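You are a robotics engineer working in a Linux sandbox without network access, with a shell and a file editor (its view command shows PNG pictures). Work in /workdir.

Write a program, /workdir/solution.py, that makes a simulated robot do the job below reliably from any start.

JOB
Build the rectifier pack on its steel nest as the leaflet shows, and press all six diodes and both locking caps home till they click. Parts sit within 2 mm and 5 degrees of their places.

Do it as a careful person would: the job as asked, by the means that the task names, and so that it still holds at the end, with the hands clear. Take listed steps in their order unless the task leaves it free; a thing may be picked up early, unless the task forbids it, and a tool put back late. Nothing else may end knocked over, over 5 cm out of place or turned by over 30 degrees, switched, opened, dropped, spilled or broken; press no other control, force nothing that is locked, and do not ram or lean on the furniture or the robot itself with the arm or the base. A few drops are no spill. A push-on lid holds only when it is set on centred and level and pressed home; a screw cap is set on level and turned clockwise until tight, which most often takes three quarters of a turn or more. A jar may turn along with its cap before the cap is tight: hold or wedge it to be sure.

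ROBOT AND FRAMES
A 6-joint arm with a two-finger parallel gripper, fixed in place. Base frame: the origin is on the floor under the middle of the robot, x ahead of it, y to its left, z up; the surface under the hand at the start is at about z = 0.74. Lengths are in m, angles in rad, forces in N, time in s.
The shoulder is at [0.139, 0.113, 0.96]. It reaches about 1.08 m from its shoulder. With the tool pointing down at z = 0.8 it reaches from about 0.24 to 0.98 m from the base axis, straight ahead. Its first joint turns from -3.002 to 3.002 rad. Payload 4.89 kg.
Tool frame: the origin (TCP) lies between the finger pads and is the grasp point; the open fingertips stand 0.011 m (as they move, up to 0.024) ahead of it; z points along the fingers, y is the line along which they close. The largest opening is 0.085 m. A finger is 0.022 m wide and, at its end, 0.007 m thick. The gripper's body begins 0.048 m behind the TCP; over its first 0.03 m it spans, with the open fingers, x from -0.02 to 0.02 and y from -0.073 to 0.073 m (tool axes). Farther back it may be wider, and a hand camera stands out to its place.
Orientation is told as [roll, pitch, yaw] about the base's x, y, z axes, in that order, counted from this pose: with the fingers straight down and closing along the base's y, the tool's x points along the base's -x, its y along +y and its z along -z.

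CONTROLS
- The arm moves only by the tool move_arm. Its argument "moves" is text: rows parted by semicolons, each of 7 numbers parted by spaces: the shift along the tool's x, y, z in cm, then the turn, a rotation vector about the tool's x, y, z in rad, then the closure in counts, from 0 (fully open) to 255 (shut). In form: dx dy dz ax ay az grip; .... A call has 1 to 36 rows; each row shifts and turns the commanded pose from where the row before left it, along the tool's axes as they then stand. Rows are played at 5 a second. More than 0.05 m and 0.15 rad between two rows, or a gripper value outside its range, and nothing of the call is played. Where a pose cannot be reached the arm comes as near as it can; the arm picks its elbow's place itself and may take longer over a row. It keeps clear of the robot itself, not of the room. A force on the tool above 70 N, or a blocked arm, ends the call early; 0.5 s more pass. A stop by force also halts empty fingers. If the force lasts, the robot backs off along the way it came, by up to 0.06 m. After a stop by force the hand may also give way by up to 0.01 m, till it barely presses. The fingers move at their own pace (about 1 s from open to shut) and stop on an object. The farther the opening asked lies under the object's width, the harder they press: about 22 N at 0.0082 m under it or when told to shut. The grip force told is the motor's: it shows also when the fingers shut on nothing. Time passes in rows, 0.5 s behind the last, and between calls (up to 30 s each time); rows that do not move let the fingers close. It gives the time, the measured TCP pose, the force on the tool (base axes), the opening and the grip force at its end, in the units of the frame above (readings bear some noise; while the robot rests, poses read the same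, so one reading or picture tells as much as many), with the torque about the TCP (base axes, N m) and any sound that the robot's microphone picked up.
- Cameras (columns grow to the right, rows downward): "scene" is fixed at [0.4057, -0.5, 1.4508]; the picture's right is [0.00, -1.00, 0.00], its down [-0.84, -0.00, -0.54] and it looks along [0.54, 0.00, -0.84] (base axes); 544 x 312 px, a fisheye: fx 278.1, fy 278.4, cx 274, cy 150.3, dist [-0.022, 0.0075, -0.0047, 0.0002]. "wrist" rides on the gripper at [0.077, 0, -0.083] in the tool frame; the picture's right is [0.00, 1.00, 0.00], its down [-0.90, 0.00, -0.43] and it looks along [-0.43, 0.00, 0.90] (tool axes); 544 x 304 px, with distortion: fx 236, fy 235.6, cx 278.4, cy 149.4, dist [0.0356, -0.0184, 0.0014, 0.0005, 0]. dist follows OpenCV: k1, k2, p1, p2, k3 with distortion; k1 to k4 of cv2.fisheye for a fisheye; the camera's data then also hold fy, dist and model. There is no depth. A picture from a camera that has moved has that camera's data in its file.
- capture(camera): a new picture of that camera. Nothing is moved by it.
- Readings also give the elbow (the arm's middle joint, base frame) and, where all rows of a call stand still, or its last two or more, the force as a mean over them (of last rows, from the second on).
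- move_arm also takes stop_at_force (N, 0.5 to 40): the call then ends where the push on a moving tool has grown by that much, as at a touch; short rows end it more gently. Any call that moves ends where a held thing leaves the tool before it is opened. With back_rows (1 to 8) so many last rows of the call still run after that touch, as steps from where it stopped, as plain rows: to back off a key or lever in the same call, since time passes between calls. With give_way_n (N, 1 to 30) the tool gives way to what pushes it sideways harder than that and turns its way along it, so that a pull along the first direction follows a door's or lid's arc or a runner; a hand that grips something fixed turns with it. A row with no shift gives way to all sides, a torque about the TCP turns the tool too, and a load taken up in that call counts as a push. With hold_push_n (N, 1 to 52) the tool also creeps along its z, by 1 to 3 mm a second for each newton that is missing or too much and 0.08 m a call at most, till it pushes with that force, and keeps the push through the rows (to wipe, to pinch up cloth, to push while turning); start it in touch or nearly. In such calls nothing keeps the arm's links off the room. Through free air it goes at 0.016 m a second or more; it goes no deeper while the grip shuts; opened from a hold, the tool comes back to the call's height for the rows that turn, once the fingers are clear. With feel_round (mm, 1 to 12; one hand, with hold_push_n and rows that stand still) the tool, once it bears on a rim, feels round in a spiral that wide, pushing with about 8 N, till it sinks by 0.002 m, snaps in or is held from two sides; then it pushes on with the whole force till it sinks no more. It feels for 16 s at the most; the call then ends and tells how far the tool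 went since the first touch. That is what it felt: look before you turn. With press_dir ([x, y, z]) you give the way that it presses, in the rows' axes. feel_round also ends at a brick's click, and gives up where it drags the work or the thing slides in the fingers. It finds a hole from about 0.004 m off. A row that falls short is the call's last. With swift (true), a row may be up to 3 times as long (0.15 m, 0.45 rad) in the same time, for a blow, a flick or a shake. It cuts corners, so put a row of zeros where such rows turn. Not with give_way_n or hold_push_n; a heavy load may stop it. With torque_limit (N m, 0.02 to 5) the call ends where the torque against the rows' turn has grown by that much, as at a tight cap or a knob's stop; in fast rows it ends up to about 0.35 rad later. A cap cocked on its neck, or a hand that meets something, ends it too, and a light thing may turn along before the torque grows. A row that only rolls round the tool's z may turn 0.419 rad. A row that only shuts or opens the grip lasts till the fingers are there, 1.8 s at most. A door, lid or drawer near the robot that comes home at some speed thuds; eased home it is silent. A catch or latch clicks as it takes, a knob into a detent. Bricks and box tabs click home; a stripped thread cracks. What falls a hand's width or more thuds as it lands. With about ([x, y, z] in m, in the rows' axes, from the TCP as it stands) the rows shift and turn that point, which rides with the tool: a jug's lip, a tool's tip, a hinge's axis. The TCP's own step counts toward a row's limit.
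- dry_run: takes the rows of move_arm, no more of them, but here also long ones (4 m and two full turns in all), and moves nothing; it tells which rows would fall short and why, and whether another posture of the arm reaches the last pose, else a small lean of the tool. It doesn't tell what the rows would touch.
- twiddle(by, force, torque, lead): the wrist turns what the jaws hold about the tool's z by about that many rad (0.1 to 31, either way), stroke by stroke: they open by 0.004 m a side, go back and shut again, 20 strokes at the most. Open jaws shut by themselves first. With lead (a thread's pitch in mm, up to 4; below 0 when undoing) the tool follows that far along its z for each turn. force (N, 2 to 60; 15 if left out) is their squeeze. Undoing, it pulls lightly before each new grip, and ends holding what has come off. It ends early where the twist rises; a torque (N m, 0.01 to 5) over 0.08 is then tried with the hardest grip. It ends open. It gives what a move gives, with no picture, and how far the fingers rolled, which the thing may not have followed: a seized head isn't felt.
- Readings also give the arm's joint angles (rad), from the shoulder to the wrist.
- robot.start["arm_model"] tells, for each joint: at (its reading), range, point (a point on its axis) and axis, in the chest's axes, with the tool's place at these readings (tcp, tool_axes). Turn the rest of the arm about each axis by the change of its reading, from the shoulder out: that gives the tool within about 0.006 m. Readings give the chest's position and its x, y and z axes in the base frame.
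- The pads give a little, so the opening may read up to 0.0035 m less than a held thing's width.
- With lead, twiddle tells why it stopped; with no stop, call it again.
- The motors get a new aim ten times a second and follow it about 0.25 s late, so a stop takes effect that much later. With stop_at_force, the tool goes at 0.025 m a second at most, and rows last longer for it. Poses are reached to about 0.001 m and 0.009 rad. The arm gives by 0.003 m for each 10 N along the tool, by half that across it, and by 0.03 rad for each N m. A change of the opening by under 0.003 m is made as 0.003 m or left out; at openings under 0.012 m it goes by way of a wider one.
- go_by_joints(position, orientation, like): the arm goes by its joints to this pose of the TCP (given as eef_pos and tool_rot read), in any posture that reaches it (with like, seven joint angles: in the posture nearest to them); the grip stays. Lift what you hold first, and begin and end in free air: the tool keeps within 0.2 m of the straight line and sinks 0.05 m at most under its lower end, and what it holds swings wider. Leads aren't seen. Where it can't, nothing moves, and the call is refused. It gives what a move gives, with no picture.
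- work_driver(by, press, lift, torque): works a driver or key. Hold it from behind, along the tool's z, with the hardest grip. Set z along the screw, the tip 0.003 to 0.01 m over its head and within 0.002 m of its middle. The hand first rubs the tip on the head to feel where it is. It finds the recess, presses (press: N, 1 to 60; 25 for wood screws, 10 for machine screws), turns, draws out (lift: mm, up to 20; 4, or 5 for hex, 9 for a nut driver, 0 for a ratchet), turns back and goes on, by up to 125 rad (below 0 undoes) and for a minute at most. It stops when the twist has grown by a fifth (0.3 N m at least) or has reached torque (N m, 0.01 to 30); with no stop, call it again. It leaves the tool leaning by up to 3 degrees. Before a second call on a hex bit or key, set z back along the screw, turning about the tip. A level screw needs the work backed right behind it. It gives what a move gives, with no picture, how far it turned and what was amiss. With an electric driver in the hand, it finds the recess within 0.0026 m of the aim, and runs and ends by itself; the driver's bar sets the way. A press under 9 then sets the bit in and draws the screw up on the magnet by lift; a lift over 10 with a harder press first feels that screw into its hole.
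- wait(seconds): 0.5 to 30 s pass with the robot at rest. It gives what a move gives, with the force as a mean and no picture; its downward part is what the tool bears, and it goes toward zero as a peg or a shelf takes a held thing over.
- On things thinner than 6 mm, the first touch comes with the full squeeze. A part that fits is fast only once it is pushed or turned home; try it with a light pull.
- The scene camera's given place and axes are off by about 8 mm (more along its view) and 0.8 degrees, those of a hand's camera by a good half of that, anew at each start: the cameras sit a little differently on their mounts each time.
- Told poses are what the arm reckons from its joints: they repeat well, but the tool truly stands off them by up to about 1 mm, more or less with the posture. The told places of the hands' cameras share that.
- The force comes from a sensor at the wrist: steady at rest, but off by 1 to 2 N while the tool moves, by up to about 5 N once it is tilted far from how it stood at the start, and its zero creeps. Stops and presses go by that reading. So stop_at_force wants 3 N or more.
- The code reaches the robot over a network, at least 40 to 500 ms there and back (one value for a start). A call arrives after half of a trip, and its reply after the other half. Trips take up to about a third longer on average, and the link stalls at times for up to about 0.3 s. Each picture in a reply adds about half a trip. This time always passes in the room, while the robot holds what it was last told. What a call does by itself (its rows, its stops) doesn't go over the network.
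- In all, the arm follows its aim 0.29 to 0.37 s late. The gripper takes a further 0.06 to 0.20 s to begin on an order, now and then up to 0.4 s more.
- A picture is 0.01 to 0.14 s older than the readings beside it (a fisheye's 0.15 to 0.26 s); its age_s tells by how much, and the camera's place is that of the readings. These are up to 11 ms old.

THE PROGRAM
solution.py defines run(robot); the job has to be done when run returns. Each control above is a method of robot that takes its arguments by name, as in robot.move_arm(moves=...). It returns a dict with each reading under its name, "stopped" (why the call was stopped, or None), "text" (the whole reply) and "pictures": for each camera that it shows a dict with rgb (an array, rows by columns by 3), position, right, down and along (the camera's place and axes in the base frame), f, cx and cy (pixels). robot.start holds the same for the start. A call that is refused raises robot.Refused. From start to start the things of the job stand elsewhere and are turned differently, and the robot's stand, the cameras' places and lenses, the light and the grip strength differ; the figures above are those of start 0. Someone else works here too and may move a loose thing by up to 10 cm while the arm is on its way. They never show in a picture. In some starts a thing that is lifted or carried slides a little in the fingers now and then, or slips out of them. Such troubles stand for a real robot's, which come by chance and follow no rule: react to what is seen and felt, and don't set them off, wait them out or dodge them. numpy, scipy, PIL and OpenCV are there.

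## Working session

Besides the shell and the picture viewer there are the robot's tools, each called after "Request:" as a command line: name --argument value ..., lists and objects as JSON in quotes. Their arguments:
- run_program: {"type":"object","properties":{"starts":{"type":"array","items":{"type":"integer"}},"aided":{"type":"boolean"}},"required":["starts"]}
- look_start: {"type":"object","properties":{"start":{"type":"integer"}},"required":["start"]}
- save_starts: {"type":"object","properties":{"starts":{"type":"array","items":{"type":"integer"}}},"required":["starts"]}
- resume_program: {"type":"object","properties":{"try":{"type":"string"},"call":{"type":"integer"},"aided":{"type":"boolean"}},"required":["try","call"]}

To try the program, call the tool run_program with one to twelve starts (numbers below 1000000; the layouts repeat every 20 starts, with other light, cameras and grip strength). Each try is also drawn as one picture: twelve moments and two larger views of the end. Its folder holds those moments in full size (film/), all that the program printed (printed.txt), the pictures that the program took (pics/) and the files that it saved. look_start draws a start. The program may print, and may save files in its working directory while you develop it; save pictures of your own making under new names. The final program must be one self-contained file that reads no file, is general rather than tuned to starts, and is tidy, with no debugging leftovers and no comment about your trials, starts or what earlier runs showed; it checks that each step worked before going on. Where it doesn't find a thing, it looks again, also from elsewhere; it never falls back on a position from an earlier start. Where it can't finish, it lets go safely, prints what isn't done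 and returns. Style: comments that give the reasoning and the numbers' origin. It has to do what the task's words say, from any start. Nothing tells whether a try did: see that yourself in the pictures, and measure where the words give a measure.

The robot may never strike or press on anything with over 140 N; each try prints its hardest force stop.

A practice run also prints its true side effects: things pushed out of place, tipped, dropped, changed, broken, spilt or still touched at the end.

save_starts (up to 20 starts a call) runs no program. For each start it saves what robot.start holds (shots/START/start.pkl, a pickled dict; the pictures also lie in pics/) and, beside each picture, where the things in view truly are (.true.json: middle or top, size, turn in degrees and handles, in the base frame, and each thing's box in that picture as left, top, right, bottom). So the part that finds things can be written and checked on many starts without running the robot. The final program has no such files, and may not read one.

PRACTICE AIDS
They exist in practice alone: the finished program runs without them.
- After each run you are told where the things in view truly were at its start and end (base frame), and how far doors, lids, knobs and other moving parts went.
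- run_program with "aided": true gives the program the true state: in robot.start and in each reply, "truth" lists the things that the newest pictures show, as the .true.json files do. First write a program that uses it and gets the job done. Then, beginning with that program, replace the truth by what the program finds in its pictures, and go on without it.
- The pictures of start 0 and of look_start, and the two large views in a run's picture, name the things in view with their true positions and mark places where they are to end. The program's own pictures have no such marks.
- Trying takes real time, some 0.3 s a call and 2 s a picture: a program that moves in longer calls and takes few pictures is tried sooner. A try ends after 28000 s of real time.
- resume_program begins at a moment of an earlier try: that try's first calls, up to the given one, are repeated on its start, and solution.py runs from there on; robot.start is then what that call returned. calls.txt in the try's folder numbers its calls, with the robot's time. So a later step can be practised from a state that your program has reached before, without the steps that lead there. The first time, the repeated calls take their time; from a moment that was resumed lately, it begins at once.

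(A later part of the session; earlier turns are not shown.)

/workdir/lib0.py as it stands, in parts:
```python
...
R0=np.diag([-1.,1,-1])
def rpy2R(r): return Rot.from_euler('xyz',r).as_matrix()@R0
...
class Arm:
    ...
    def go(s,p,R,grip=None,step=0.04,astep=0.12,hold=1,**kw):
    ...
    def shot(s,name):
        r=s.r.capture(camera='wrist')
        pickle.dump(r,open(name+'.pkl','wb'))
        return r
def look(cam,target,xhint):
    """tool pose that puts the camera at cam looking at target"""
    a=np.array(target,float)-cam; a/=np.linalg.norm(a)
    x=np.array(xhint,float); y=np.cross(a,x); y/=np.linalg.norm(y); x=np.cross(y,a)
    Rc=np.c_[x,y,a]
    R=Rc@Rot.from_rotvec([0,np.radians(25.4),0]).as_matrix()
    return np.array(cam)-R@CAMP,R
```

Request:
run_program --starts '[12]' --aided true

```text
start 12: the program ran to its end; ended at 23 s after 19 calls; force stops 0; side effects: none; picture: runs/003_start12/film.png
truly, at the start (base frame, m): large heat sink middle [0.661, 0.271, 0.754], turned 44.0 degrees; lead frame middle [0.809, 0.297, 0.744], turned -143.0 degrees; small heat sink middle [0.859, 0.167, 0.747], turned -106.0 degrees; black diode middle [0.585, 0.031, 0.746], turned 93.0 degrees; black diode middle [0.859, 0.002, 0.746], turned -38.0 degrees; black diode middle [0.59, -0.279, 0.746], turned 163.0 degrees; red diode middle [0.583, 0.104, 0.746], turned -177.0 degrees; red diode middle [0.707, -0.157, 0.746], turned 134.0 degrees; red diode middle [0.546, -0.053, 0.746], turned -93.0 degrees; locking cap middle [0.89, -0.102, 0.746], turned 19.0 degrees; locking cap middle [0.64, 0.004, 0.746], turned 34.0 degrees; rectifier leaflet middle [1.028, 0.012, 0.873], turned -93.0 degrees
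truly, at the end (base frame, m): large heat sink middle [0.661, 0.271, 0.754], turned 44.0 degrees; lead frame middle [0.809, 0.297, 0.744], turned -143.0 degrees; small heat sink middle [0.859, 0.167, 0.747], turned -106.0 degrees; black diode middle [0.585, 0.031, 0.746], turned 93.0 degrees; black diode middle [0.59, -0.279, 0.746], turned 163.0 degrees; red diode middle [0.583, 0.104, 0.746], turned -177.0 degrees; red diode middle [0.546, -0.053, 0.746], turned -93.0 degrees; locking cap middle [0.64, 0.004, 0.746], turned 34.0 degrees; rectifier leaflet middle [1.028, 0.012, 0.873], turned -93.0 degrees; bearing carton middle [0.752, 0.405, 0.748], turned -85.0 degrees; brush carton middle [0.847, 0.49, 0.748], turned -98.0 degrees; regulator carton middle [0.637, 0.405, 0.75], turned -4.0 degrees
019], 'yaw': 93.0, 'tilt': 90, 'foot_top_z': [0.74, 0.753]}, {'name': 'black diode', 'centre': [0.859, 0.002, 0.746], 'size': [0.013, 0.013, 0.019], 'yaw': -38.0, 'tilt': 90, 'foot_top_z': [0.74, 0.753]}, {'name': 'black diode', 'centre': [0.59, -0.279, 0.746], 'size': [0.013, 0.013, 0.019], 'yaw': 163.0, 'tilt': 90, 'foot_top_z': [0.74, 0.753]}, {'name': 'red diode', 'centre': [0.583, 0.104, 0.746], 'size': [0.013, 0.013, 0.019], 'yaw': -177.0, 'tilt': 90, 'foot_top_z': [0.74, 0.753]}, {'name': 'red diode', 'centre': [0.707, -0.157, 0.746], 'size': [0.013, 0.013, 0.019], 'yaw': 134.0, 'tilt': 90, 'foot_top_z': [0.74, 0.753]}, {'name': 'red diode', 'centre': [0.546, -0.053, 0.746], 'size': [0.013, 0.013, 0.019], 'yaw': -93.0, 'tilt': 90, 'foot_top_z': [0.74, 0.753]}, {'name': 'locking cap', 'centre': [0.89, -0.102, 0.746], 'size': [0.014, 0.014, 0.012], 'yaw': 19.0, 'tilt': 0, 'foot_top_z': [0.74, 0.752]}, {'name': 'locking cap', 'centre': [0.64, 0.004, 0.746], 'size':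 [0.014, 0.014, 0.012], 'yaw': 34.0, 'tilt': 0, 'foot_top_z': [0.74, 0.752]}, {'name': 'rectifier leaflet', 'centre': [1.028, 0.012, 0.873], 'size': [0.42, 0.193, 0.265], 'yaw': -93.0, 'tilt': 0, 'foot_top_z': [0.74, 1.005]}]
go [0.7  0.   1.05] -> [0.7002, -0.0003, 1.0497] [0.0, 0.0, 0.0] None []
clock: 1.6
eef_pos: [0.7002, -0.0003, 1.0497]
tool_rot: [0.0, 0.0, 0.0]
wrist_force: [-0.4, 0.2, 0.3]
moment: [-0.03, -0.06, -0.01]
finger_gap: 0.0851
finger_force: 0.1
joint angles: [-0.211, 0.337, 0.0, 1.412, 1.749, 1.571, -0.211]
elbow: [0.199, -0.0231, 1.3611]
joints allow a turn about the tool's z of: [3.142, -2.793]
chest position: [0.0, -0.0001, 0.96]
chest axes: [[1.0, 0.0, 0.0], [0.0, 1.0, 0.0], [0.0, 0.0, 1.0]]
go [0.8271 0.0216 0.9844] -> [0.827, 0.0218, 0.9852] [-0.033, -0.797, -0.021] None []
taken
go [ 0.9851 -0.0951  1.0087] -> [0.9847, -0.0955, 1.0083] [-0.024, -0.738, -0.028] None []
go [0.9851 0.0149 1.0087] -> [0.9851, 0.0155, 1.0087] [-0.028, -0.74, -0.028] None []
go [0.9851 0.1249 1.0087] -> [0.9856, 0.1252, 1.009] [-0.03, -0.731, -0.03] None []
go [0.9509 0.1249 0.9259] -> [0.9508, 0.1244, 0.9255] [-0.03, -0.742, -0.028] None []
go [0.9509 0.0149 0.9259] -> [0.9515, 0.0142, 0.9257] [-0.03, -0.733, -0.021] None []
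go [ 0.9509 -0.0951  0.9259] -> [0.9509, -0.095, 0.9259] [-0.019, -0.735, -0.037] None []
go [ 0.9281 -0.0851  0.8707] -> [0.9282, -0.0851, 0.8705] [-0.032, -0.733, -0.019] None []
go [0.9281 0.1149 0.8707] -> [0.9282, 0.1151, 0.8705] [-0.024, -0.742, -0.035] None []
```

```bash
cd /workdir; ls runs/003_start12 runs/003_start12/*/; cat runs/003_start12/calls.txt | head; python3 - <<'E'
import pickle,cv2,numpy as np,glob
ims=[]
for k in range(9):
    f=glob.glob(f'runs/003_start12/**/l{k}.pkl',recursive=True)[0]
    r=pickle.load(open(f,'rb'))
    if k==0: print({a:b for a,b in r.items() if a!='pictures'})
    im=r['pictures']['wrist']['rgb'][::-1,::-1,::-1]
    cv2.imwrite(f'v/l{k}.png',cv2.resize(im,None,fx=2.5,fy=2.5,interpolation=cv2.INTER_CUBIC))
E
```

```text
runs/003_start12:
calls.txt
film
film.png
l0.pkl
l1.pkl
l2.pkl
l3.pkl
l4.pkl
l5.pkl
l6.pkl
l7.pkl
l8.pkl
pics
printed.txt
solution.py

runs/003_start12/film/:
00_0s.png
01_0s.png
02_7s.png
03_7s.png
04_7s.png
05_14s.png
06_14s.png
07_20s.png
08_20s.png
09_20s.png
10_23s.png
11_23s.png

runs/003_start12/pics/:
000_scene.json
000_scene.png
000_wrist.json
000_wrist.png
003_wrist.json
003_wrist.png
006_wrist.json
006_wrist.png
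008_wrist.json
008_wrist.png
010_wrist.json
010_wrist.png
013_wrist.json
013_wrist.png
015_wrist.json
015_wrist.png
017_wrist.json
017_wrist.png
020_wrist.json
020_wrist.png
022_wrist.json
022_wrist.png
1 1.6 s move_arm
2 4.2 s move_arm
3 4.5 s capture
4 6.8 s move_arm
5 7.1 s capture
6 9.0 s move_arm
7 9.3 s capture
8 11.3 s move_arm
9 11.7 s capture
10 13.5 s move_arm
{'stopped': None, 'text': 'taken', 'taken': '', 'truth': [{'name': 'large heat sink', 'centre': [0.661, 0.271, 0.754], 'size': [0.13, 0.089, 0.028], 'yaw': 44.0, 'tilt': 0, 'foot_top_z': [0.74, 0.768]}, {'name': 'lead frame', 'centre': [0.809, 0.297, 0.744], 'size': [0.089, 0.064, 0.008], 'yaw': -143.0, 'tilt': 0, 'foot_top_z': [0.74, 0.748]}, {'name': 'small heat sink', 'centre': [0.859, 0.167, 0.747], 'size': [0.086, 0.058, 0.014], 'yaw': -106.0, 'tilt': 0, 'foot_top_z': [0.74, 0.754]}, {'name': 'black diode', 'centre': [0.585, 0.031, 0.746], 'size': [0.013, 0.013, 0.019], 'yaw': 93.0, 'tilt': 90, 'foot_top_z': [0.74, 0.753]}, {'name': 'black diode', 'centre': [0.59, -0.279, 0.746], 'size': [0.013, 0.013, 0.019], 'yaw': 163.0, 'tilt': 90, 'foot_top_z': [0.74, 0.753]}, {'name': 'red diode', 'centre': [0.583, 0.104, 0.746], 'size': [0.013, 0.013, 0.019], 'yaw': -177.0, 'tilt': 90, 'foot_top_z': [0.74, 0.753]}, {'name': 'red diode', 'centre': [0.546, -0.053, 0.746], 'size': [0.013, 0.013, 0.019], 'yaw': -93.0, 'tilt': 90, 'foot_top_z': [0.74, 0.753]}, {'name': 'locking cap', 'centre': [0.89, -0.102, 0.746], 'size': [0.014, 0.014, 0.012], 'yaw': 19.0, 'tilt': 0, 'foot_top_z': [0.74, 0.752]}, {'name': 'locking cap', 'centre': [0.64, 0.004, 0.746], 'size': [0.014, 0.014, 0.012], 'yaw': 34.0, 'tilt': 0, 'foot_top_z': [0.74, 0.752]}, {'name': 'rectifier leaflet', 'centre': [1.028, 0.012, 0.873], 'size': [0.42,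 0.193, 0.265], 'yaw': -93.0, 'tilt': 0, 'foot_top_z': [0.74, 1.005]}]}
```

View /workdir/v/l0.png

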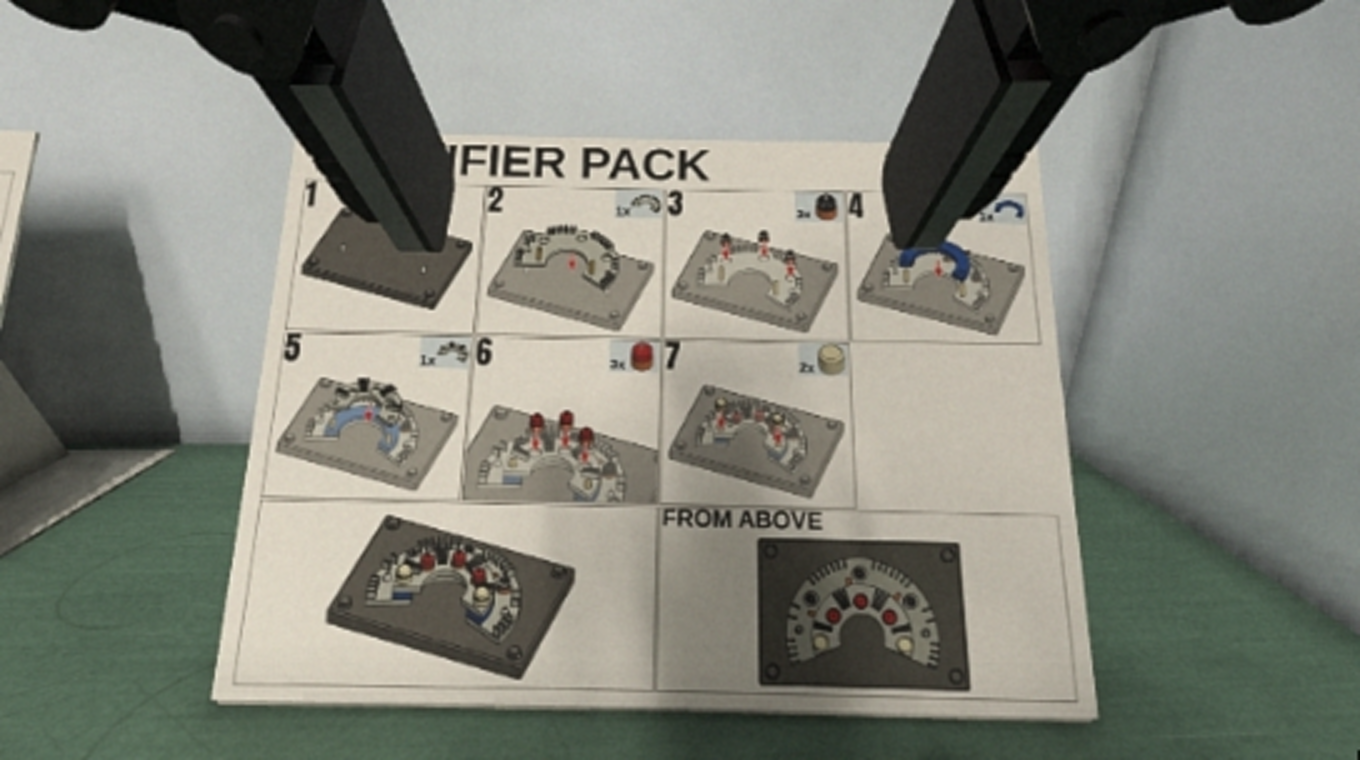

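```bash
cd /workdir; python3 - <<'E'
import pickle,cv2,numpy as np,glob
ims=[]
for k in range(1,9):
    r=pickle.load(open(f'runs/003_start12/l{k}.pkl','rb'))
    im=r['pictures']['wrist']['rgb'][::-1,::-1,::-1]
    ims.append(cv2.resize(im[60:290,130:410],None,fx=2.6,fy=2.6,interpolation=cv2.INTER_CUBIC))
cv2.imwrite('v/a.png',np.vstack([np.hstack([ims[2],ims[1]]),np.hstack([ims[3],ims[4]])]))
cv2.imwrite('v/b.png',np.vstack([np.hstack([ims[0],ims[5]]),np.hstack([ims[7],ims[6]])]))
E
```

```text
(no output)
```

View /workdir/v/a.png

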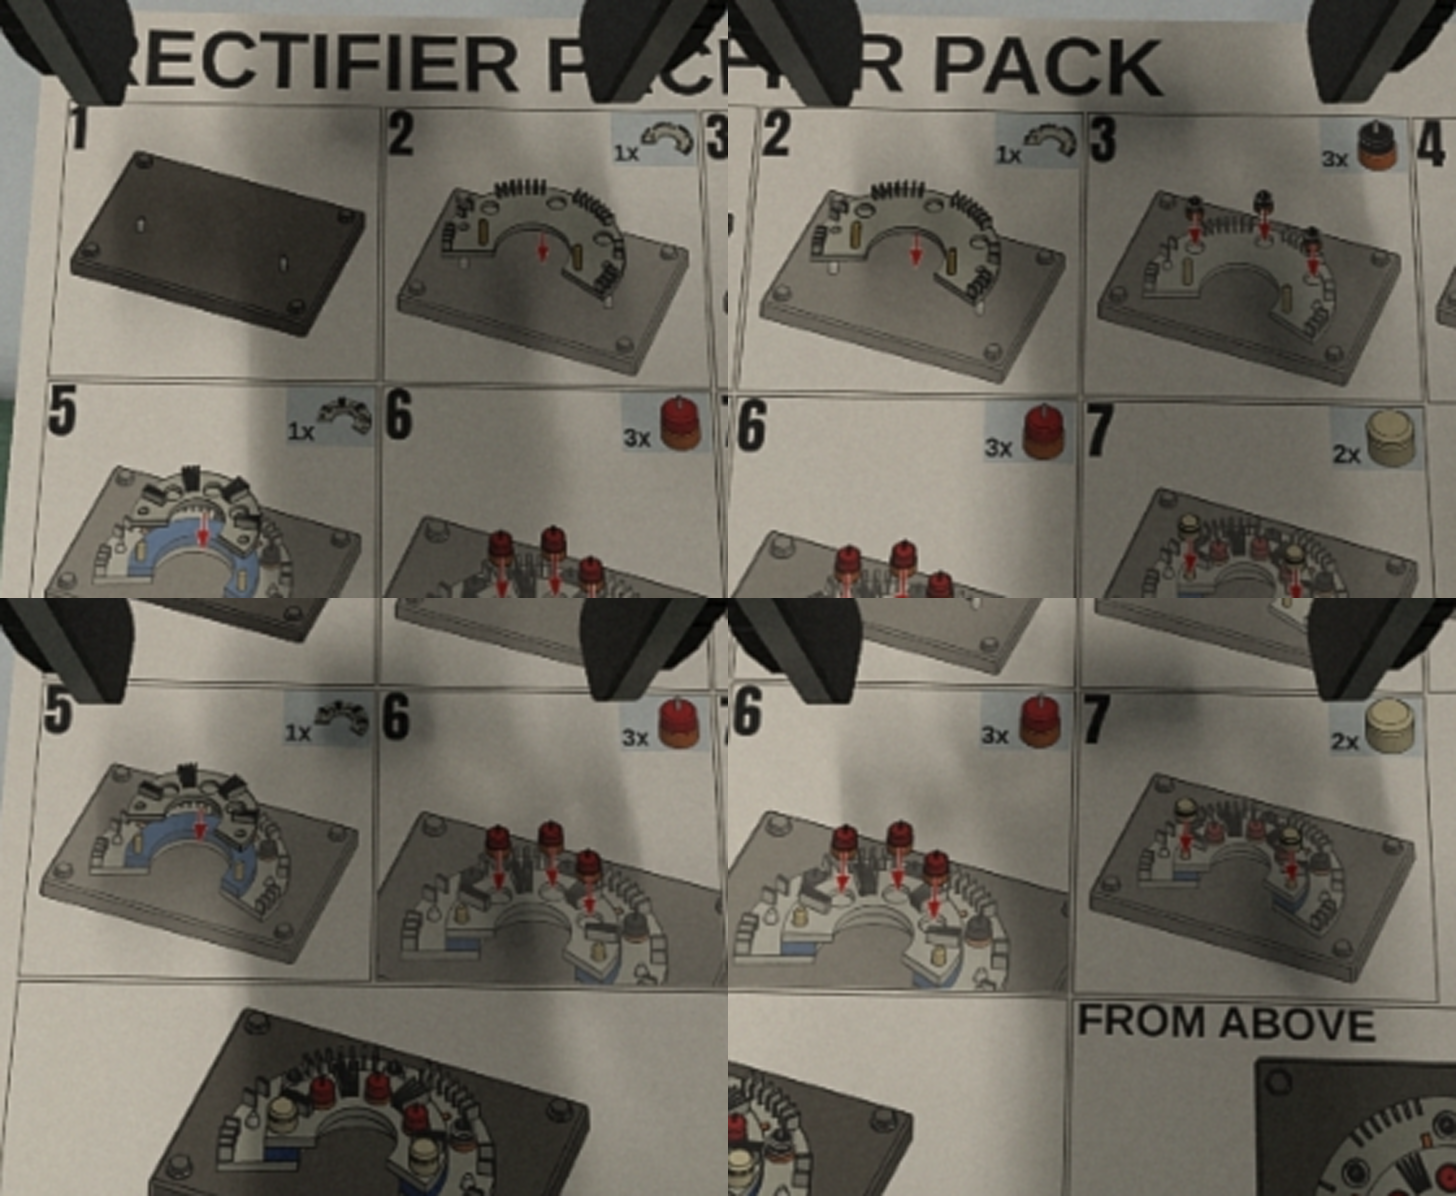

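View /workdir/v/b.png

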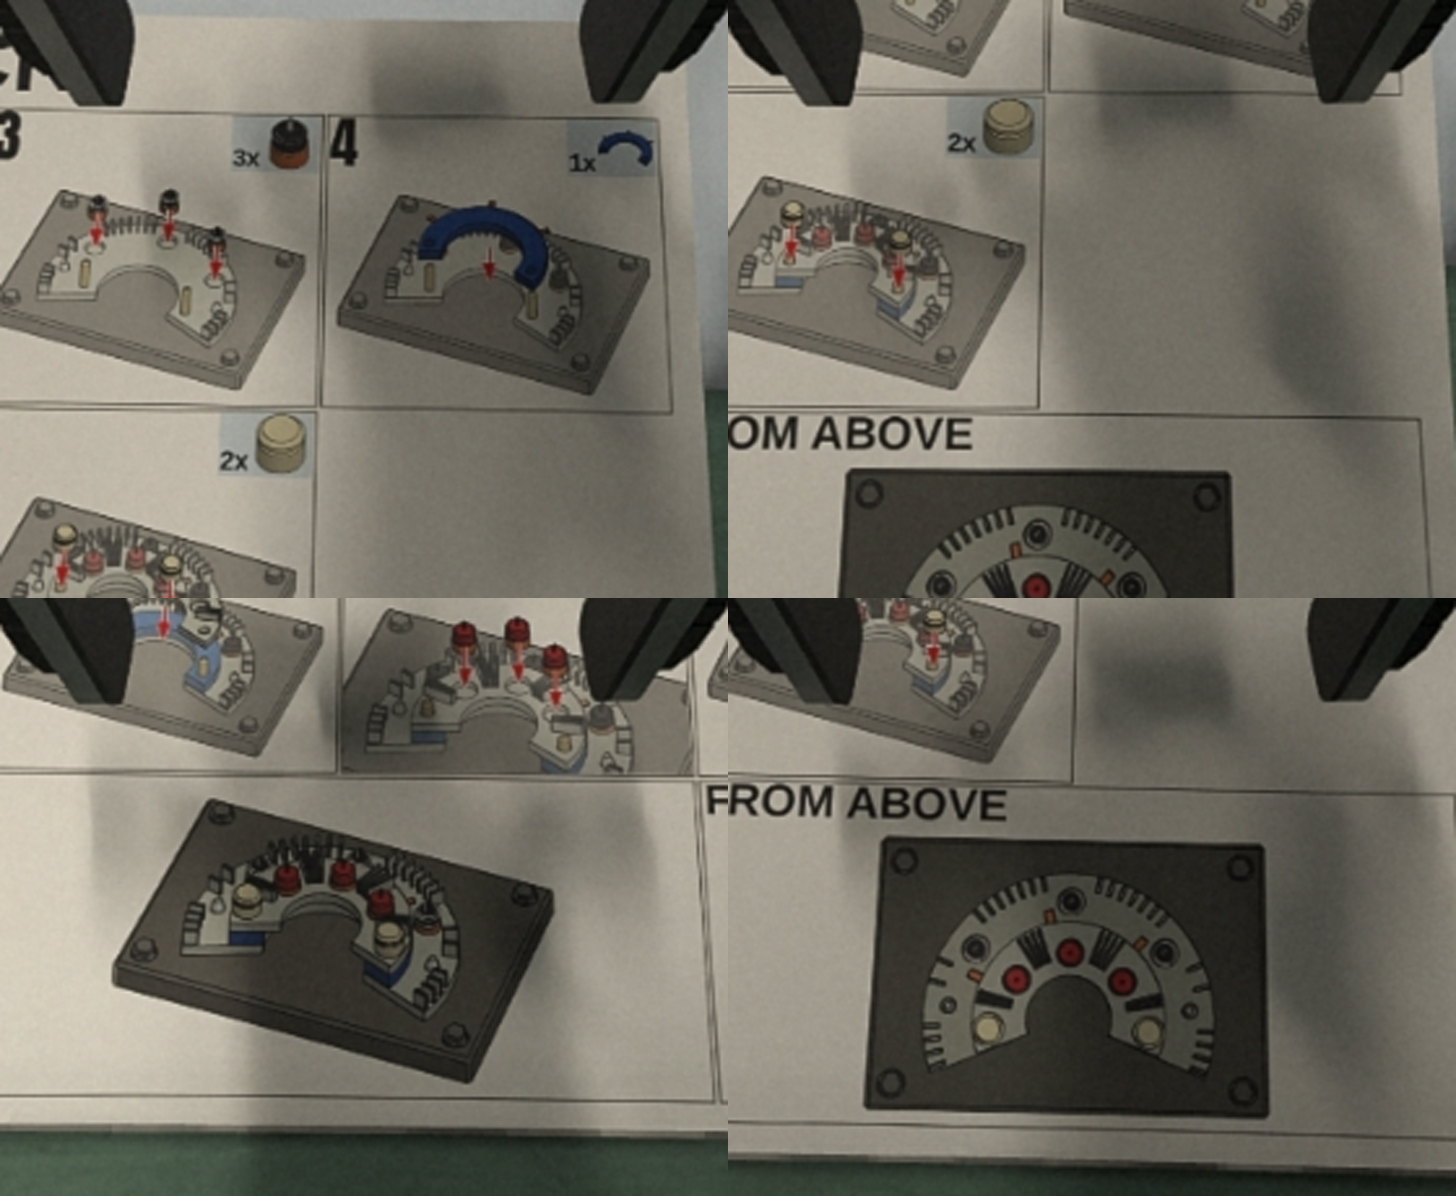

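```bash
cd /workdir; cat >> lib0.py <<'E'
def Kof(p): return np.array([[p['f'],0,p['cx']],[0,p['fy'],p['cy']],[0,0,1.]])
def back(p,uv,z):
    n=cv2.undistortPoints(np.array(uv,float).reshape(-1,1,2),Kof(p),np.array(p['dist'],float)).reshape(-1,2)
    d=n[:,:1]*p['right']+n[:,1:]*p['down']+p['along']
    return p['position']+d*((z-p['position'][2])/d[:,2:])
def Rz(a): return Rot.from_rotvec([0,0,a]).as_matrix()
def Ry(a): return Rot.from_rotvec([0,a,0]).as_matrix()
E
python3 - <<'E'
from lib0 import *
p=pickle.load(open('shots/8/start.pkl','rb'))['pictures']['wrist']
print(back(p,[[357,178],[451,179],[436,229]],0.752))
E
cat lib0.py > solution.py; cat >> solution.py <<'E'
def run(robot):
    a=Arm(robot)
    T={}
    for t in robot.start['truth']:
        if 'centre' in t: T.setdefault(t['name'],[]).append(t)
    tg=[('nest',[0.795,0.04,0.755]),('large',T['large heat sink'][0]['centre']),('frame',T['lead frame'][0]['centre']),('small',T['small heat sink'][0]['centre']),
        ('black',[0.64,0.07,0.746]),('cap',[0.67,-0.09,0.746]),('red',[0.78,-0.23,0.746])]
    for name,c in tg:
        c=np.array(c); c[2]=0.745
        big=name in('nest','large')
        k=0
        for yaw,inc in ((0,0),(0,-0.6),(1.5,-0.6),(1.5,0),(2.7,-0.6),(-1.5,-0.6),(-1.5,0)):
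            # inc: lean of the camera's view from vertical
            d=(0.165 if big else 0.15) if inc==0 else (0.16 if big else 0.135)
            if name=='nest' and abs(yaw)>2: continue
            v=Rz(yaw)@np.array([np.sin(inc),0,np.cos(inc)])
            p,R=look(c+v*d,c,Rz(yaw)@[-1,0,0])
            if abs(yaw+1.5)<0.01 and inc<0:
                a.go(a.p+[0,0,0.03],Rz(0.5)@R0)
            if k==0: a.go(a.p+[0,0,0.04],a.R); a.go(p+[0,0,0.05],R)
            a.go(p,R); a.shot(f'{name}{k}'); k+=1
E
```

```text
[[ 0.73225709 -0.0564267   0.752     ]
 [ 0.73360827  0.1147719   0.752     ]
 [ 0.85446137  0.12126657  0.752     ]]
```

Request:
run_program --starts '[8]' --aided true

```text
start 8: the program ran to its end; ended at 213 s after 117 calls; force stops 0; side effects: none; picture: runs/004_start8/film.png
truly, at the start (base frame, m): large heat sink middle [0.655, 0.171, 0.754], turned -98.0 degrees; lead frame middle [0.826, 0.204, 0.744], turned -71.0 degrees; small heat sink middle [0.667, 0.005, 0.747], turned -5.0 degrees; black diode middle [0.887, -0.118, 0.746], turned -139.0 degrees; black diode middle [0.864, -0.282, 0.746], turned 142.0 degrees; black diode middle [0.641, 0.066, 0.746], turned 90.0 degrees; red diode middle [0.777, -0.225, 0.746], turned 173.0 degrees; red diode middle [0.91, -0.017, 0.746], turned -29.0 degrees; red diode middle [0.849, -0.08, 0.746], turned -148.0 degrees; locking cap middle [0.669, -0.091, 0.746], turned -162.0 degrees; locking cap middle [0.612, -0.252, 0.746], turned -87.0 degrees
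truly, at the end (base frame, m): large heat sink middle [0.655, 0.171, 0.754], turned -98.0 degrees; lead frame middle [0.826, 0.204, 0.744], turned -71.0 degrees; small heat sink middle [0.667, 0.005, 0.747], turned -5.0 degrees; black diode middle [0.641, 0.066, 0.746], turned 90.0 degrees; red diode middle [0.777, -0.225, 0.746], turned 173.0 degrees; red diode middle [0.849, -0.08, 0.746], turned -148.0 degrees; locking cap middle [0.669, -0.091, 0.746], turned -162.0 degrees; locking cap middle [0.612, -0.252, 0.746], turned -87.0 degrees; rectifier leaflet middle [1.04, -0.008, 0.873], turned -91.0 degrees
truly, parts that move: brown mailer right inner wall turns from 90 (shut) to 0 (open) degrees: 0 at the start, 0 to 0 on the way, 0 at the end; brown mailer right wall top turns from 90 (shut) to 0 (open) degrees: 0 at the start, 0 to 0 on the way, 0 at the end; brown mailer right outer wall turns from 90 (shut) to 0 (open) degrees: -0 at the start, -0 to -0 on the way, -0 at the end; brown mailer right front ear turns from 90 (shut) to 0 (open) degrees: -0 at the start, -0 to -0 on the way, -0 at the end; brown mailer right back ear turns from 90 (shut) to 0 (open) degrees: 0 at the start, 0 to 0 on the way, 0 at the end
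7  0.787] -> [0.6737, 0.0696, 0.7862] [0.0, 0.44, 0.0] None []
go [0.6528 0.07   0.7865] -> [0.6525, 0.0709, 0.7868] [0.0, -0.155, -0.002] None []
go [0.6409 0.0827 0.7865] -> [0.641, 0.0829, 0.7865] [-0.007, -0.155, 1.501] None []
go [0.6424 0.1039 0.787 ] -> [0.6428, 0.1037, 0.7873] [0.004, 0.44, 1.501] None []
go [0.6284 0.0755 0.7865] -> [0.6285, 0.0754, 0.7863] [-0.002, -0.155, 2.705] None []
go [0.6285 0.0754 0.8163] -> [0.6286, 0.0747, 0.8162] [0.002, 0.0, 0.501] None []
go [0.6409 0.0573 0.7865] -> [0.6403, 0.0577, 0.7871] [-0.003, -0.157, -1.503] None []
go [0.6424 0.0361 0.787 ] -> [0.6428, 0.0356, 0.7866] [0.004, 0.443, -1.499] None []
go [0.6428 0.0356 0.8266] -> [0.6426, 0.036, 0.827] [0.004, 0.443, -1.499] None []
go [ 0.704 -0.09   0.837] -> [0.7044, -0.0903, 0.8367] [0.002, 0.445, 0.002] None []
go [ 0.704 -0.09   0.787] -> [0.704, -0.0898, 0.7869] [0.0, 0.445, 0.002] None []
go [ 0.6828 -0.09    0.7865] -> [0.6833, -0.0897, 0.7869] [-0.002, -0.157, 0.0] None []
go [ 0.6709 -0.0773  0.7865] -> [0.6702, -0.0776, 0.7864] [-0.006, -0.155, 1.499] None []
go [ 0.6724 -0.0561  0.787 ] -> [0.6722, -0.0559, 0.7873] [0.005, 0.444, 1.504] None []
go [ 0.6584 -0.0845  0.7865] -> [0.6594, -0.0841, 0.786] [0.0, -0.155, 2.689] None []
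go [ 0.6594 -0.0841  0.816 ] -> [0.6595, -0.0841, 0.8169] [0.005, 0.005, 0.516] None []
go [ 0.6709 -0.1027  0.7865] -> [0.6709, -0.103, 0.786] [-0.002, -0.157, -1.504] None []
go [ 0.6724 -0.1239  0.787 ] -> [0.6719, -0.1241, 0.7874] [0.005, 0.447, -1.494] None []
go [ 0.6719 -0.1241  0.8274] -> [0.6722, -0.1241, 0.827] [0.007, 0.445, -1.494] None []
go [ 0.814 -0.23   0.837] -> [0.8137, -0.2302, 0.837] [-0.002, 0.443, -0.002] None []
go [ 0.814 -0.23   0.787] -> [0.8137, -0.2295, 0.7865] [0.005, 0.445, 0.0] None []
go [ 0.7928 -0.23    0.7865] -> [0.7928, -0.2302, 0.787] [0.0, -0.159, 0.002] None []
go [ 0.7809 -0.2173  0.7865] -> [0.7811, -0.2176, 0.786] [0.007, -0.155, 1.498] None []
go [ 0.7824 -0.1961  0.787 ] -> [0.7821, -0.1952, 0.7878] [-0.005, 0.44, 1.499] None []
go [ 0.7684 -0.2245  0.7865] -> [0.7706, -0.2209, 0.7864] [0.039, -0.106, 2.587] None []
go [ 0.7706 -0.2209  0.8164] -> [0.7706, -0.2216, 0.8172] [0.001, -0.005, 0.501] None []
go [ 0.7809 -0.2427  0.7865] -> [0.7808, -0.2425, 0.786] [0.0, -0.15, -1.501] None []
go [ 0.7824 -0.2639  0.787 ] -> [0.7823, -0.2527, 0.7868] [-0.007, 0.2, -1.5] stopped in row 5: the arm was blocked (forearm on something outside); the commanded pose is now the measured one []
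```

```bash
cd /workdir; cat > mont.py <<'E'
import pickle,cv2,numpy as np,sys
def mont(run,names,crop,sc,cols,out,gain=1.0):
    ims=[]
    for n in names:
        r=pickle.load(open(f'{run}/{n}.pkl','rb'))
        im=r['pictures']['wrist']['rgb'][:,:,::-1]
        im=np.clip(im*gain,0,255).astype(np.uint8)
        x0,y0,x1,y1=crop
        ims.append(cv2.resize(im[y0:y1,x0:x1],None,fx=sc,fy=sc,interpolation=cv2.INTER_CUBIC))
    while len(ims)%cols: ims.append(ims[0]*0)
    cv2.imwrite(out,np.vstack([np.hstack(ims[i:i+cols]) for i in range(0,len(ims),cols)]))
E
python3 - <<'E'
from mont import *
r='runs/004_start8'
mont(r,['large0','large1','large2','large4'],(158,50,398,250),3,2,'v/a.png')
mont(r,['small0','small1','small2','frame0','frame1','frame2'],(188,65,368,235),3,3,'v/b.png')
mont(r,['black0','black1','black2','black4','black5','red1','cap0','cap1'],(248,120,308,180),5,4,'v/c.png')
mont(r,['nest0','nest1'],(100,20,460,270),2,2,'v/d.png')
E
```

```text
(no output)
```

View /workdir/v/a.png

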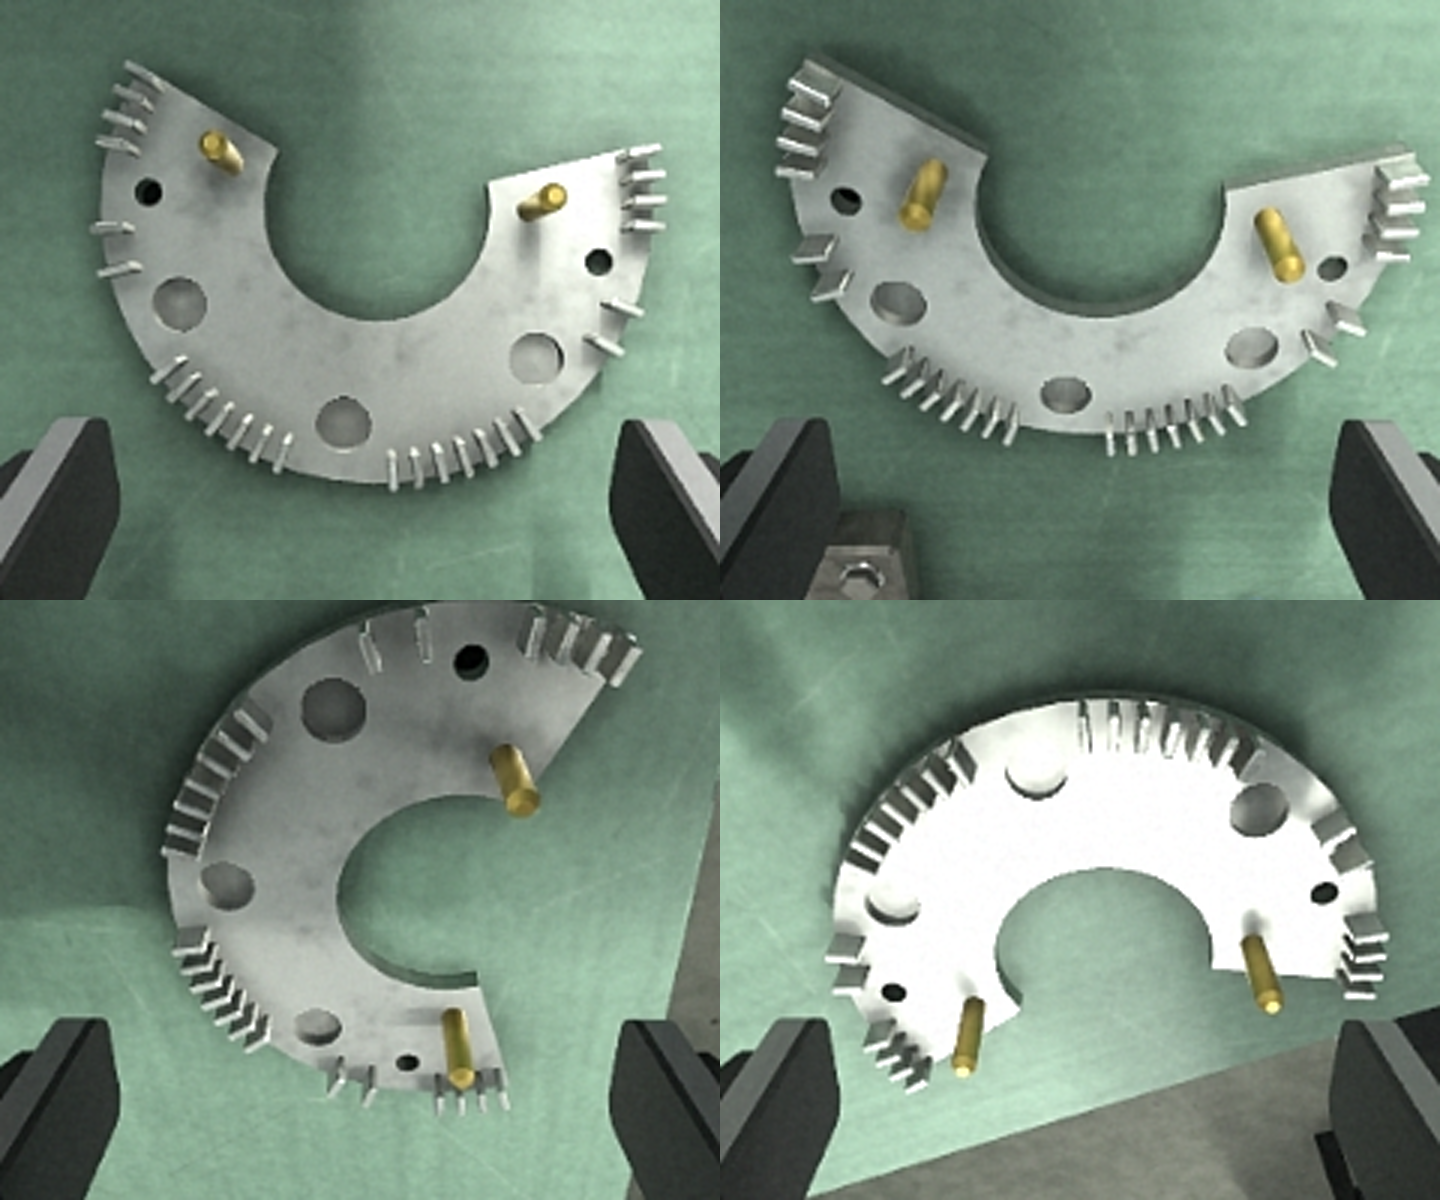

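View /workdir/v/b.png

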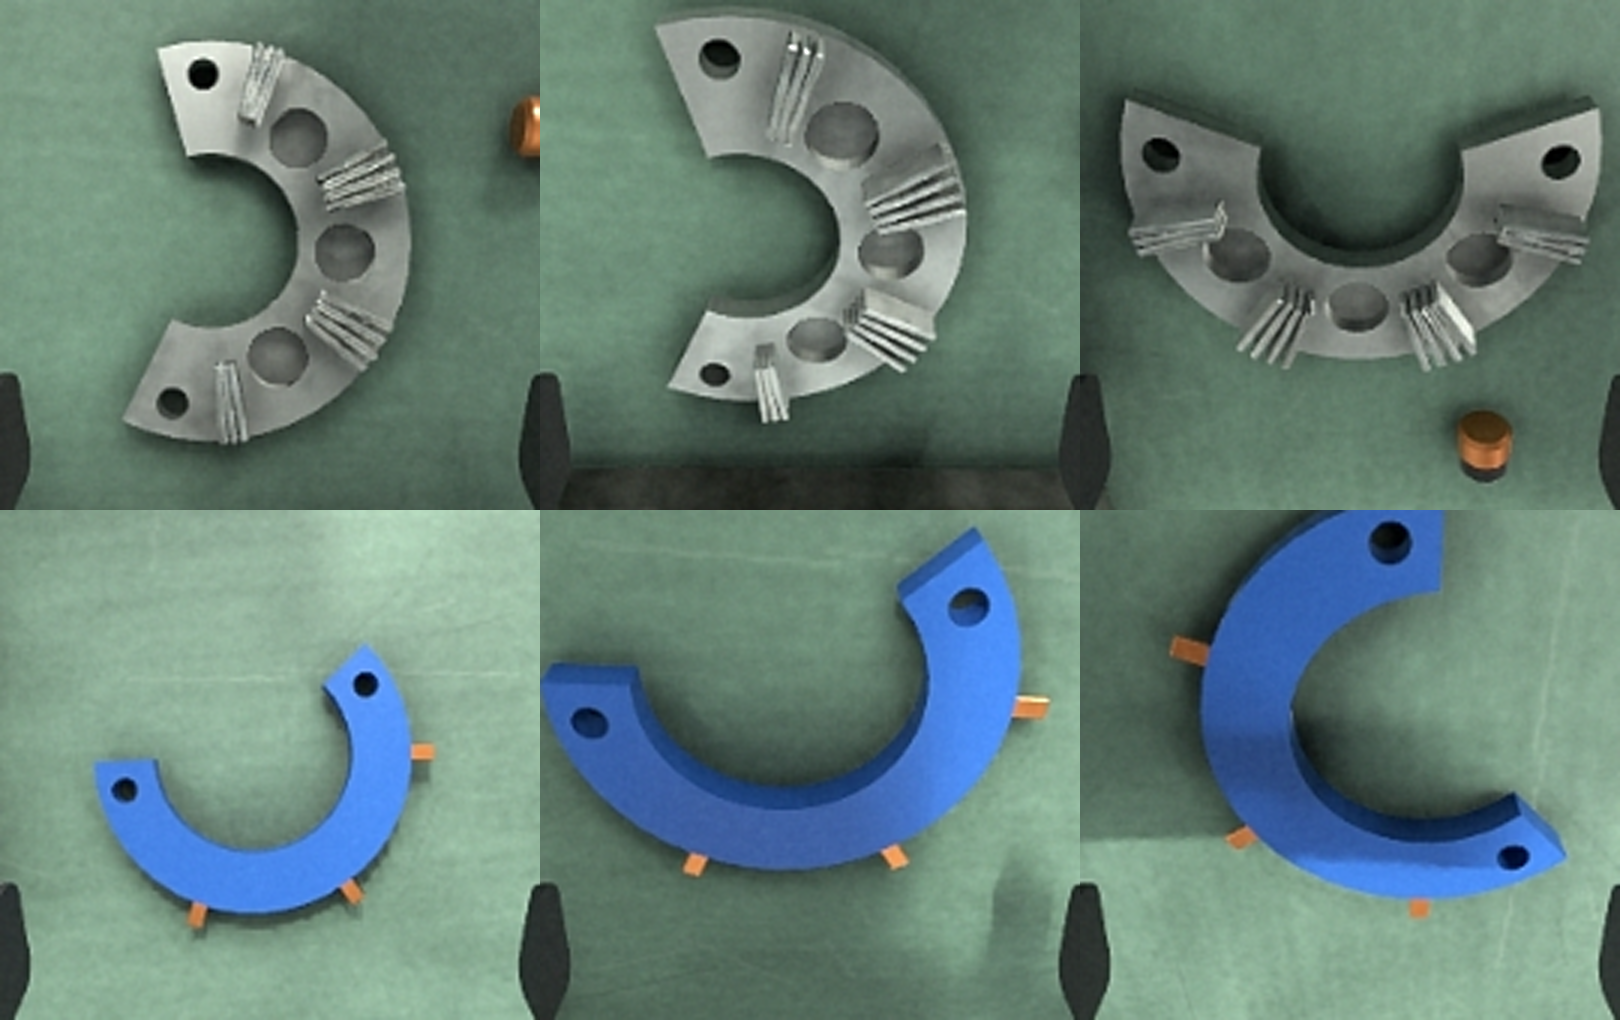

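View /workdir/v/c.png

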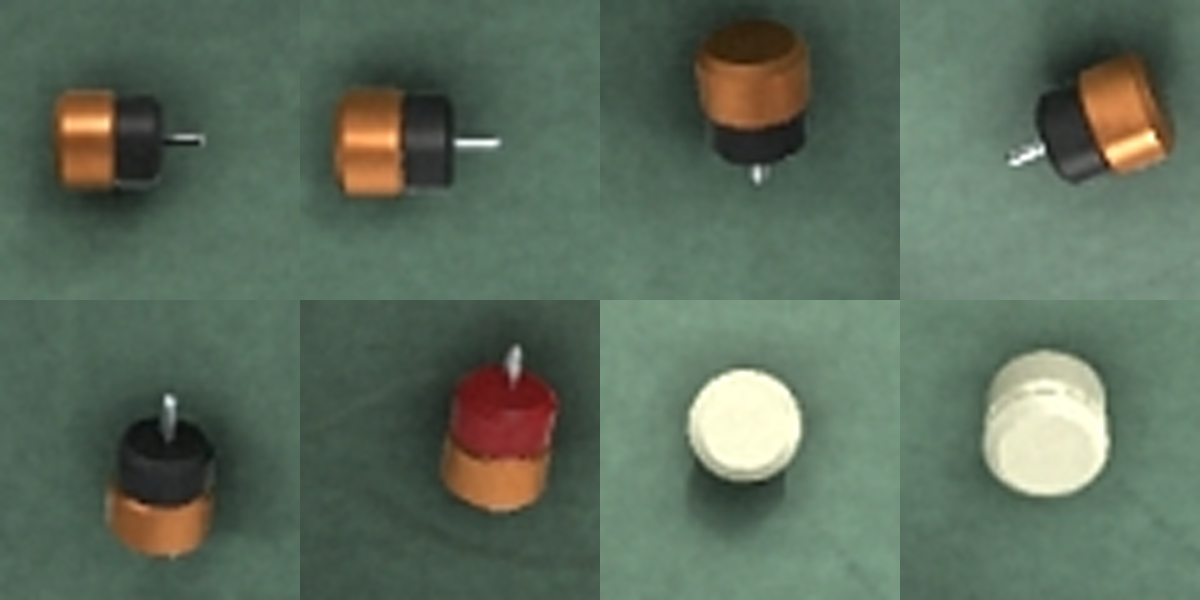

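View /workdir/v/d.png

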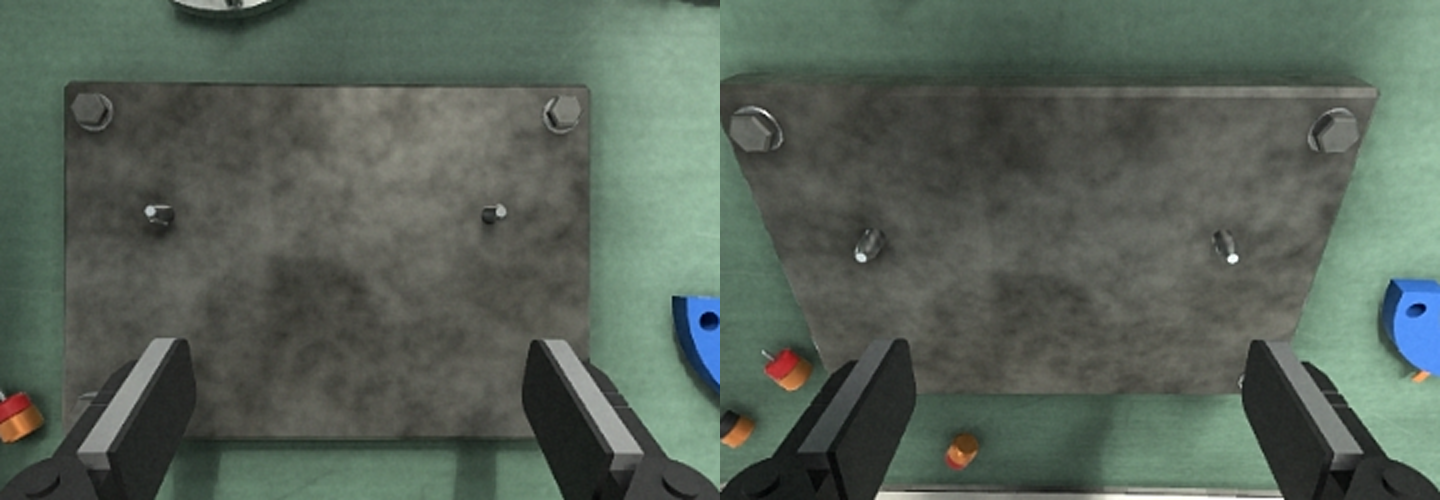

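```bash
cd /workdir; cat > geo.py <<'E'
import numpy as np, cv2, pickle
from scipy.spatial.transform import Rotation as Rot
from lib0 import *
def load(f): return pickle.load(open(f,'rb'))['pictures']['wrist']
def camT(p):
    R=np.c_[p['right'],p['down'],p['along']]; u,_,vt=np.linalg.svd(R); T=np.eye(4); T[:3,:3]=u@vt; T[:3,3]=p['position']; return T
def se3(v):
    T=np.eye(4); T[:3,:3]=Rot.from_rotvec(v[3:]).as_matrix(); T[:3,3]=v[:3]; return T
def proj(p,T,X,df=0,dc=(0,0)):
    c=(X-T[:3,3])@T[:3,:3]; x=c[...,0]/c[...,2]; y=c[...,1]/c[...,2]
    k1,k2,p1,p2,k3=p['dist']; r=x*x+y*y; g=1+r*(k1+r*(k2+r*k3))
    return np.stack([(1+df)*p['f']*(x*g+2*p1*x*y+p2*(r+2*x*x))+p['cx']+dc[0],(1+df)*p['fy']*(y*g+p1*(r+2*y*y)+2*p2*x*y)+p['cy']+dc[1]],-1)
def ortho(p,T,P,half,res,z):
    g=np.arange(-half,half,res)
    X=np.stack([*np.meshgrid(-g,-g)[::-1],np.full((len(g),len(g)),z)],-1)
    uv=proj(p,T,X@P[:3,:3].T+P[:3,3]).astype(np.float32)
    return cv2.remap(p['rgb'],uv[...,0],uv[...,1],cv2.INTER_CUBIC)
E
python3 - <<'E'
from geo import *
for s in range(20):
    d=pickle.load(open(f'shots/{s}/start.pkl','rb'))
    T=camT(d['pictures']['wrist']); R=rpy2R(d['tool_rot'])
    print(s,np.round(R.T@(T[:3,3]-d['eef_pos'])*1000,1),np.round((R.T@T[:3,:3]).ravel(),3))
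r='runs/004_start8/'
# black through holes: dark blobs
for n,z in(('large',0.745),('small',0.745),('frame',0.748)):
  for k in range(7):
    p=load(r+f'{n}{k}.pkl'); g=cv2.GaussianBlur(p['rgb'].max(2),(0,0),1.0)
    m=(g<28).astype(np.uint8); N,l,st,c=cv2.connectedComponentsWithStats(m)
    print(n,k,[np.round(back(p,c[i],z)[0,:2],4).tolist() for i in range(1,N) if 5<st[i,4]<200 and 150<c[i,0]<400 and c[i,1]<230][:4])
E
```

```text
0 [ 75.8  -1.5 -83.7] [ 0.    -0.903 -0.43   1.     0.001 -0.001  0.001 -0.43   0.903]
1 [ 78.    0.7 -83.7] [ 0.001 -0.903 -0.43   1.     0.001 -0.     0.    -0.43   0.903]
2 [ 77.7   0.5 -83.5] [-0.001 -0.903 -0.429  1.    -0.001 -0.001  0.    -0.429  0.903]
3 [ 75.9  -0.  -83.4] [ 0.004 -0.902 -0.431  1.     0.004  0.001  0.    -0.431  0.902]
4 [ 76.8   0.9 -83.5] [-0.    -0.903 -0.43   1.    -0.    -0.    -0.    -0.43   0.903]
5 [ 76.9  -1.4 -83.6] [ 0.    -0.903 -0.429  1.     0.    -0.001  0.001 -0.429  0.903]
6 [ 75.9  -0.4 -83.6] [ 0.001 -0.902 -0.431  1.     0.001 -0.     0.    -0.431  0.902]
7 [ 77.4  -1.  -83.4] [ 0.002 -0.903 -0.43   1.     0.001  0.001 -0.    -0.43   0.903]
8 [ 77.9   1.5 -83.6] [ 0.    -0.902 -0.431  1.    -0.     0.001 -0.001 -0.431  0.902]
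9 [ 76.2   1.1 -83.4] [ 0.001 -0.902 -0.432  1.     0.001 -0.     0.001 -0.432  0.902]
10 [ 78.    0.8 -84. ] [-0.    -0.903 -0.429  1.     0.    -0.001  0.001 -0.429  0.903]
11 [ 78.    0.9 -83.6] [-0.002 -0.903 -0.43   1.    -0.002 -0.001  0.001 -0.43   0.903]
12 [ 75.4  -0.4 -83.8] [ 0.    -0.902 -0.432  1.     0.    -0.001  0.001 -0.432  0.902]
13 [ 75.5   0.3 -83.6] [ 0.003 -0.902 -0.431  1.     0.003  0.001  0.    -0.431  0.902]
14 [ 74.6   0.1 -81.7] [-0.    -0.903 -0.43   1.    -0.     0.001 -0.001 -0.43   0.903]
15 [ 76.7  -1.3 -83.4] [-0.001 -0.903 -0.43   1.    -0.001 -0.     0.    -0.43   0.903]
16 [ 78.6   0.5 -83.7] [-0.001 -0.903 -0.43   1.    -0.002  0.001 -0.002 -0.43   0.903]
17 [ 75.9   0.  -83.5] [ 0.002 -0.903 -0.43   1.     0.002 -0.     0.001 -0.43   0.903]
18 [ 76.    1.3 -83.6] [-0.002 -0.903 -0.431  1.    -0.001 -0.002  0.001 -0.431  0.903]
19 [ 77.9   0.3 -83.7] [-0.    -0.902 -0.432  1.     0.    -0.001  0.001 -0.432  0.902]
large 0 [[0.6301, 0.1231]]
large 1 [[0.6293, 0.1237], [0.7281, 0.0648]]
large 2 [[0.631, 0.1214], [0.7622, 0.2315]]
large 3 [[0.6312, 0.1214], [0.6465, 0.226]]
large 4 []
large 5 [[0.6458, 0.2273]]
large 6 [[0.6314, 0.1238]]
small 0 [[0.5763, -0.0266], [0.6281, -0.0085]]
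small 1 [[0.6277, -0.0081]]
small 2 [[0.6978, -0.0162], [0.6292, -0.0102], [0.6792, -0.0045], [0.6744, 0.0021]]
small 3 [[0.6981, -0.0159], [0.6291, -0.01]]
small 4 [[0.7337, 0.0249], [0.6997, -0.0156]]
small 5 []
small 6 [[0.6297, -0.0074]]
frame 0 []
frame 1 []
frame 2 [[0.8159, 0.1628], [0.9125, 0.2522]]
frame 3 [[0.8386, 0.1201], [0.827, 0.1212], [0.8165, 0.1639], [0.7943, 0.2291]]
frame 4 []
frame 5 [[0.7956, 0.2331]]
frame 6 [[0.7949, 0.2317], [0.8167, 0.1665]]
```

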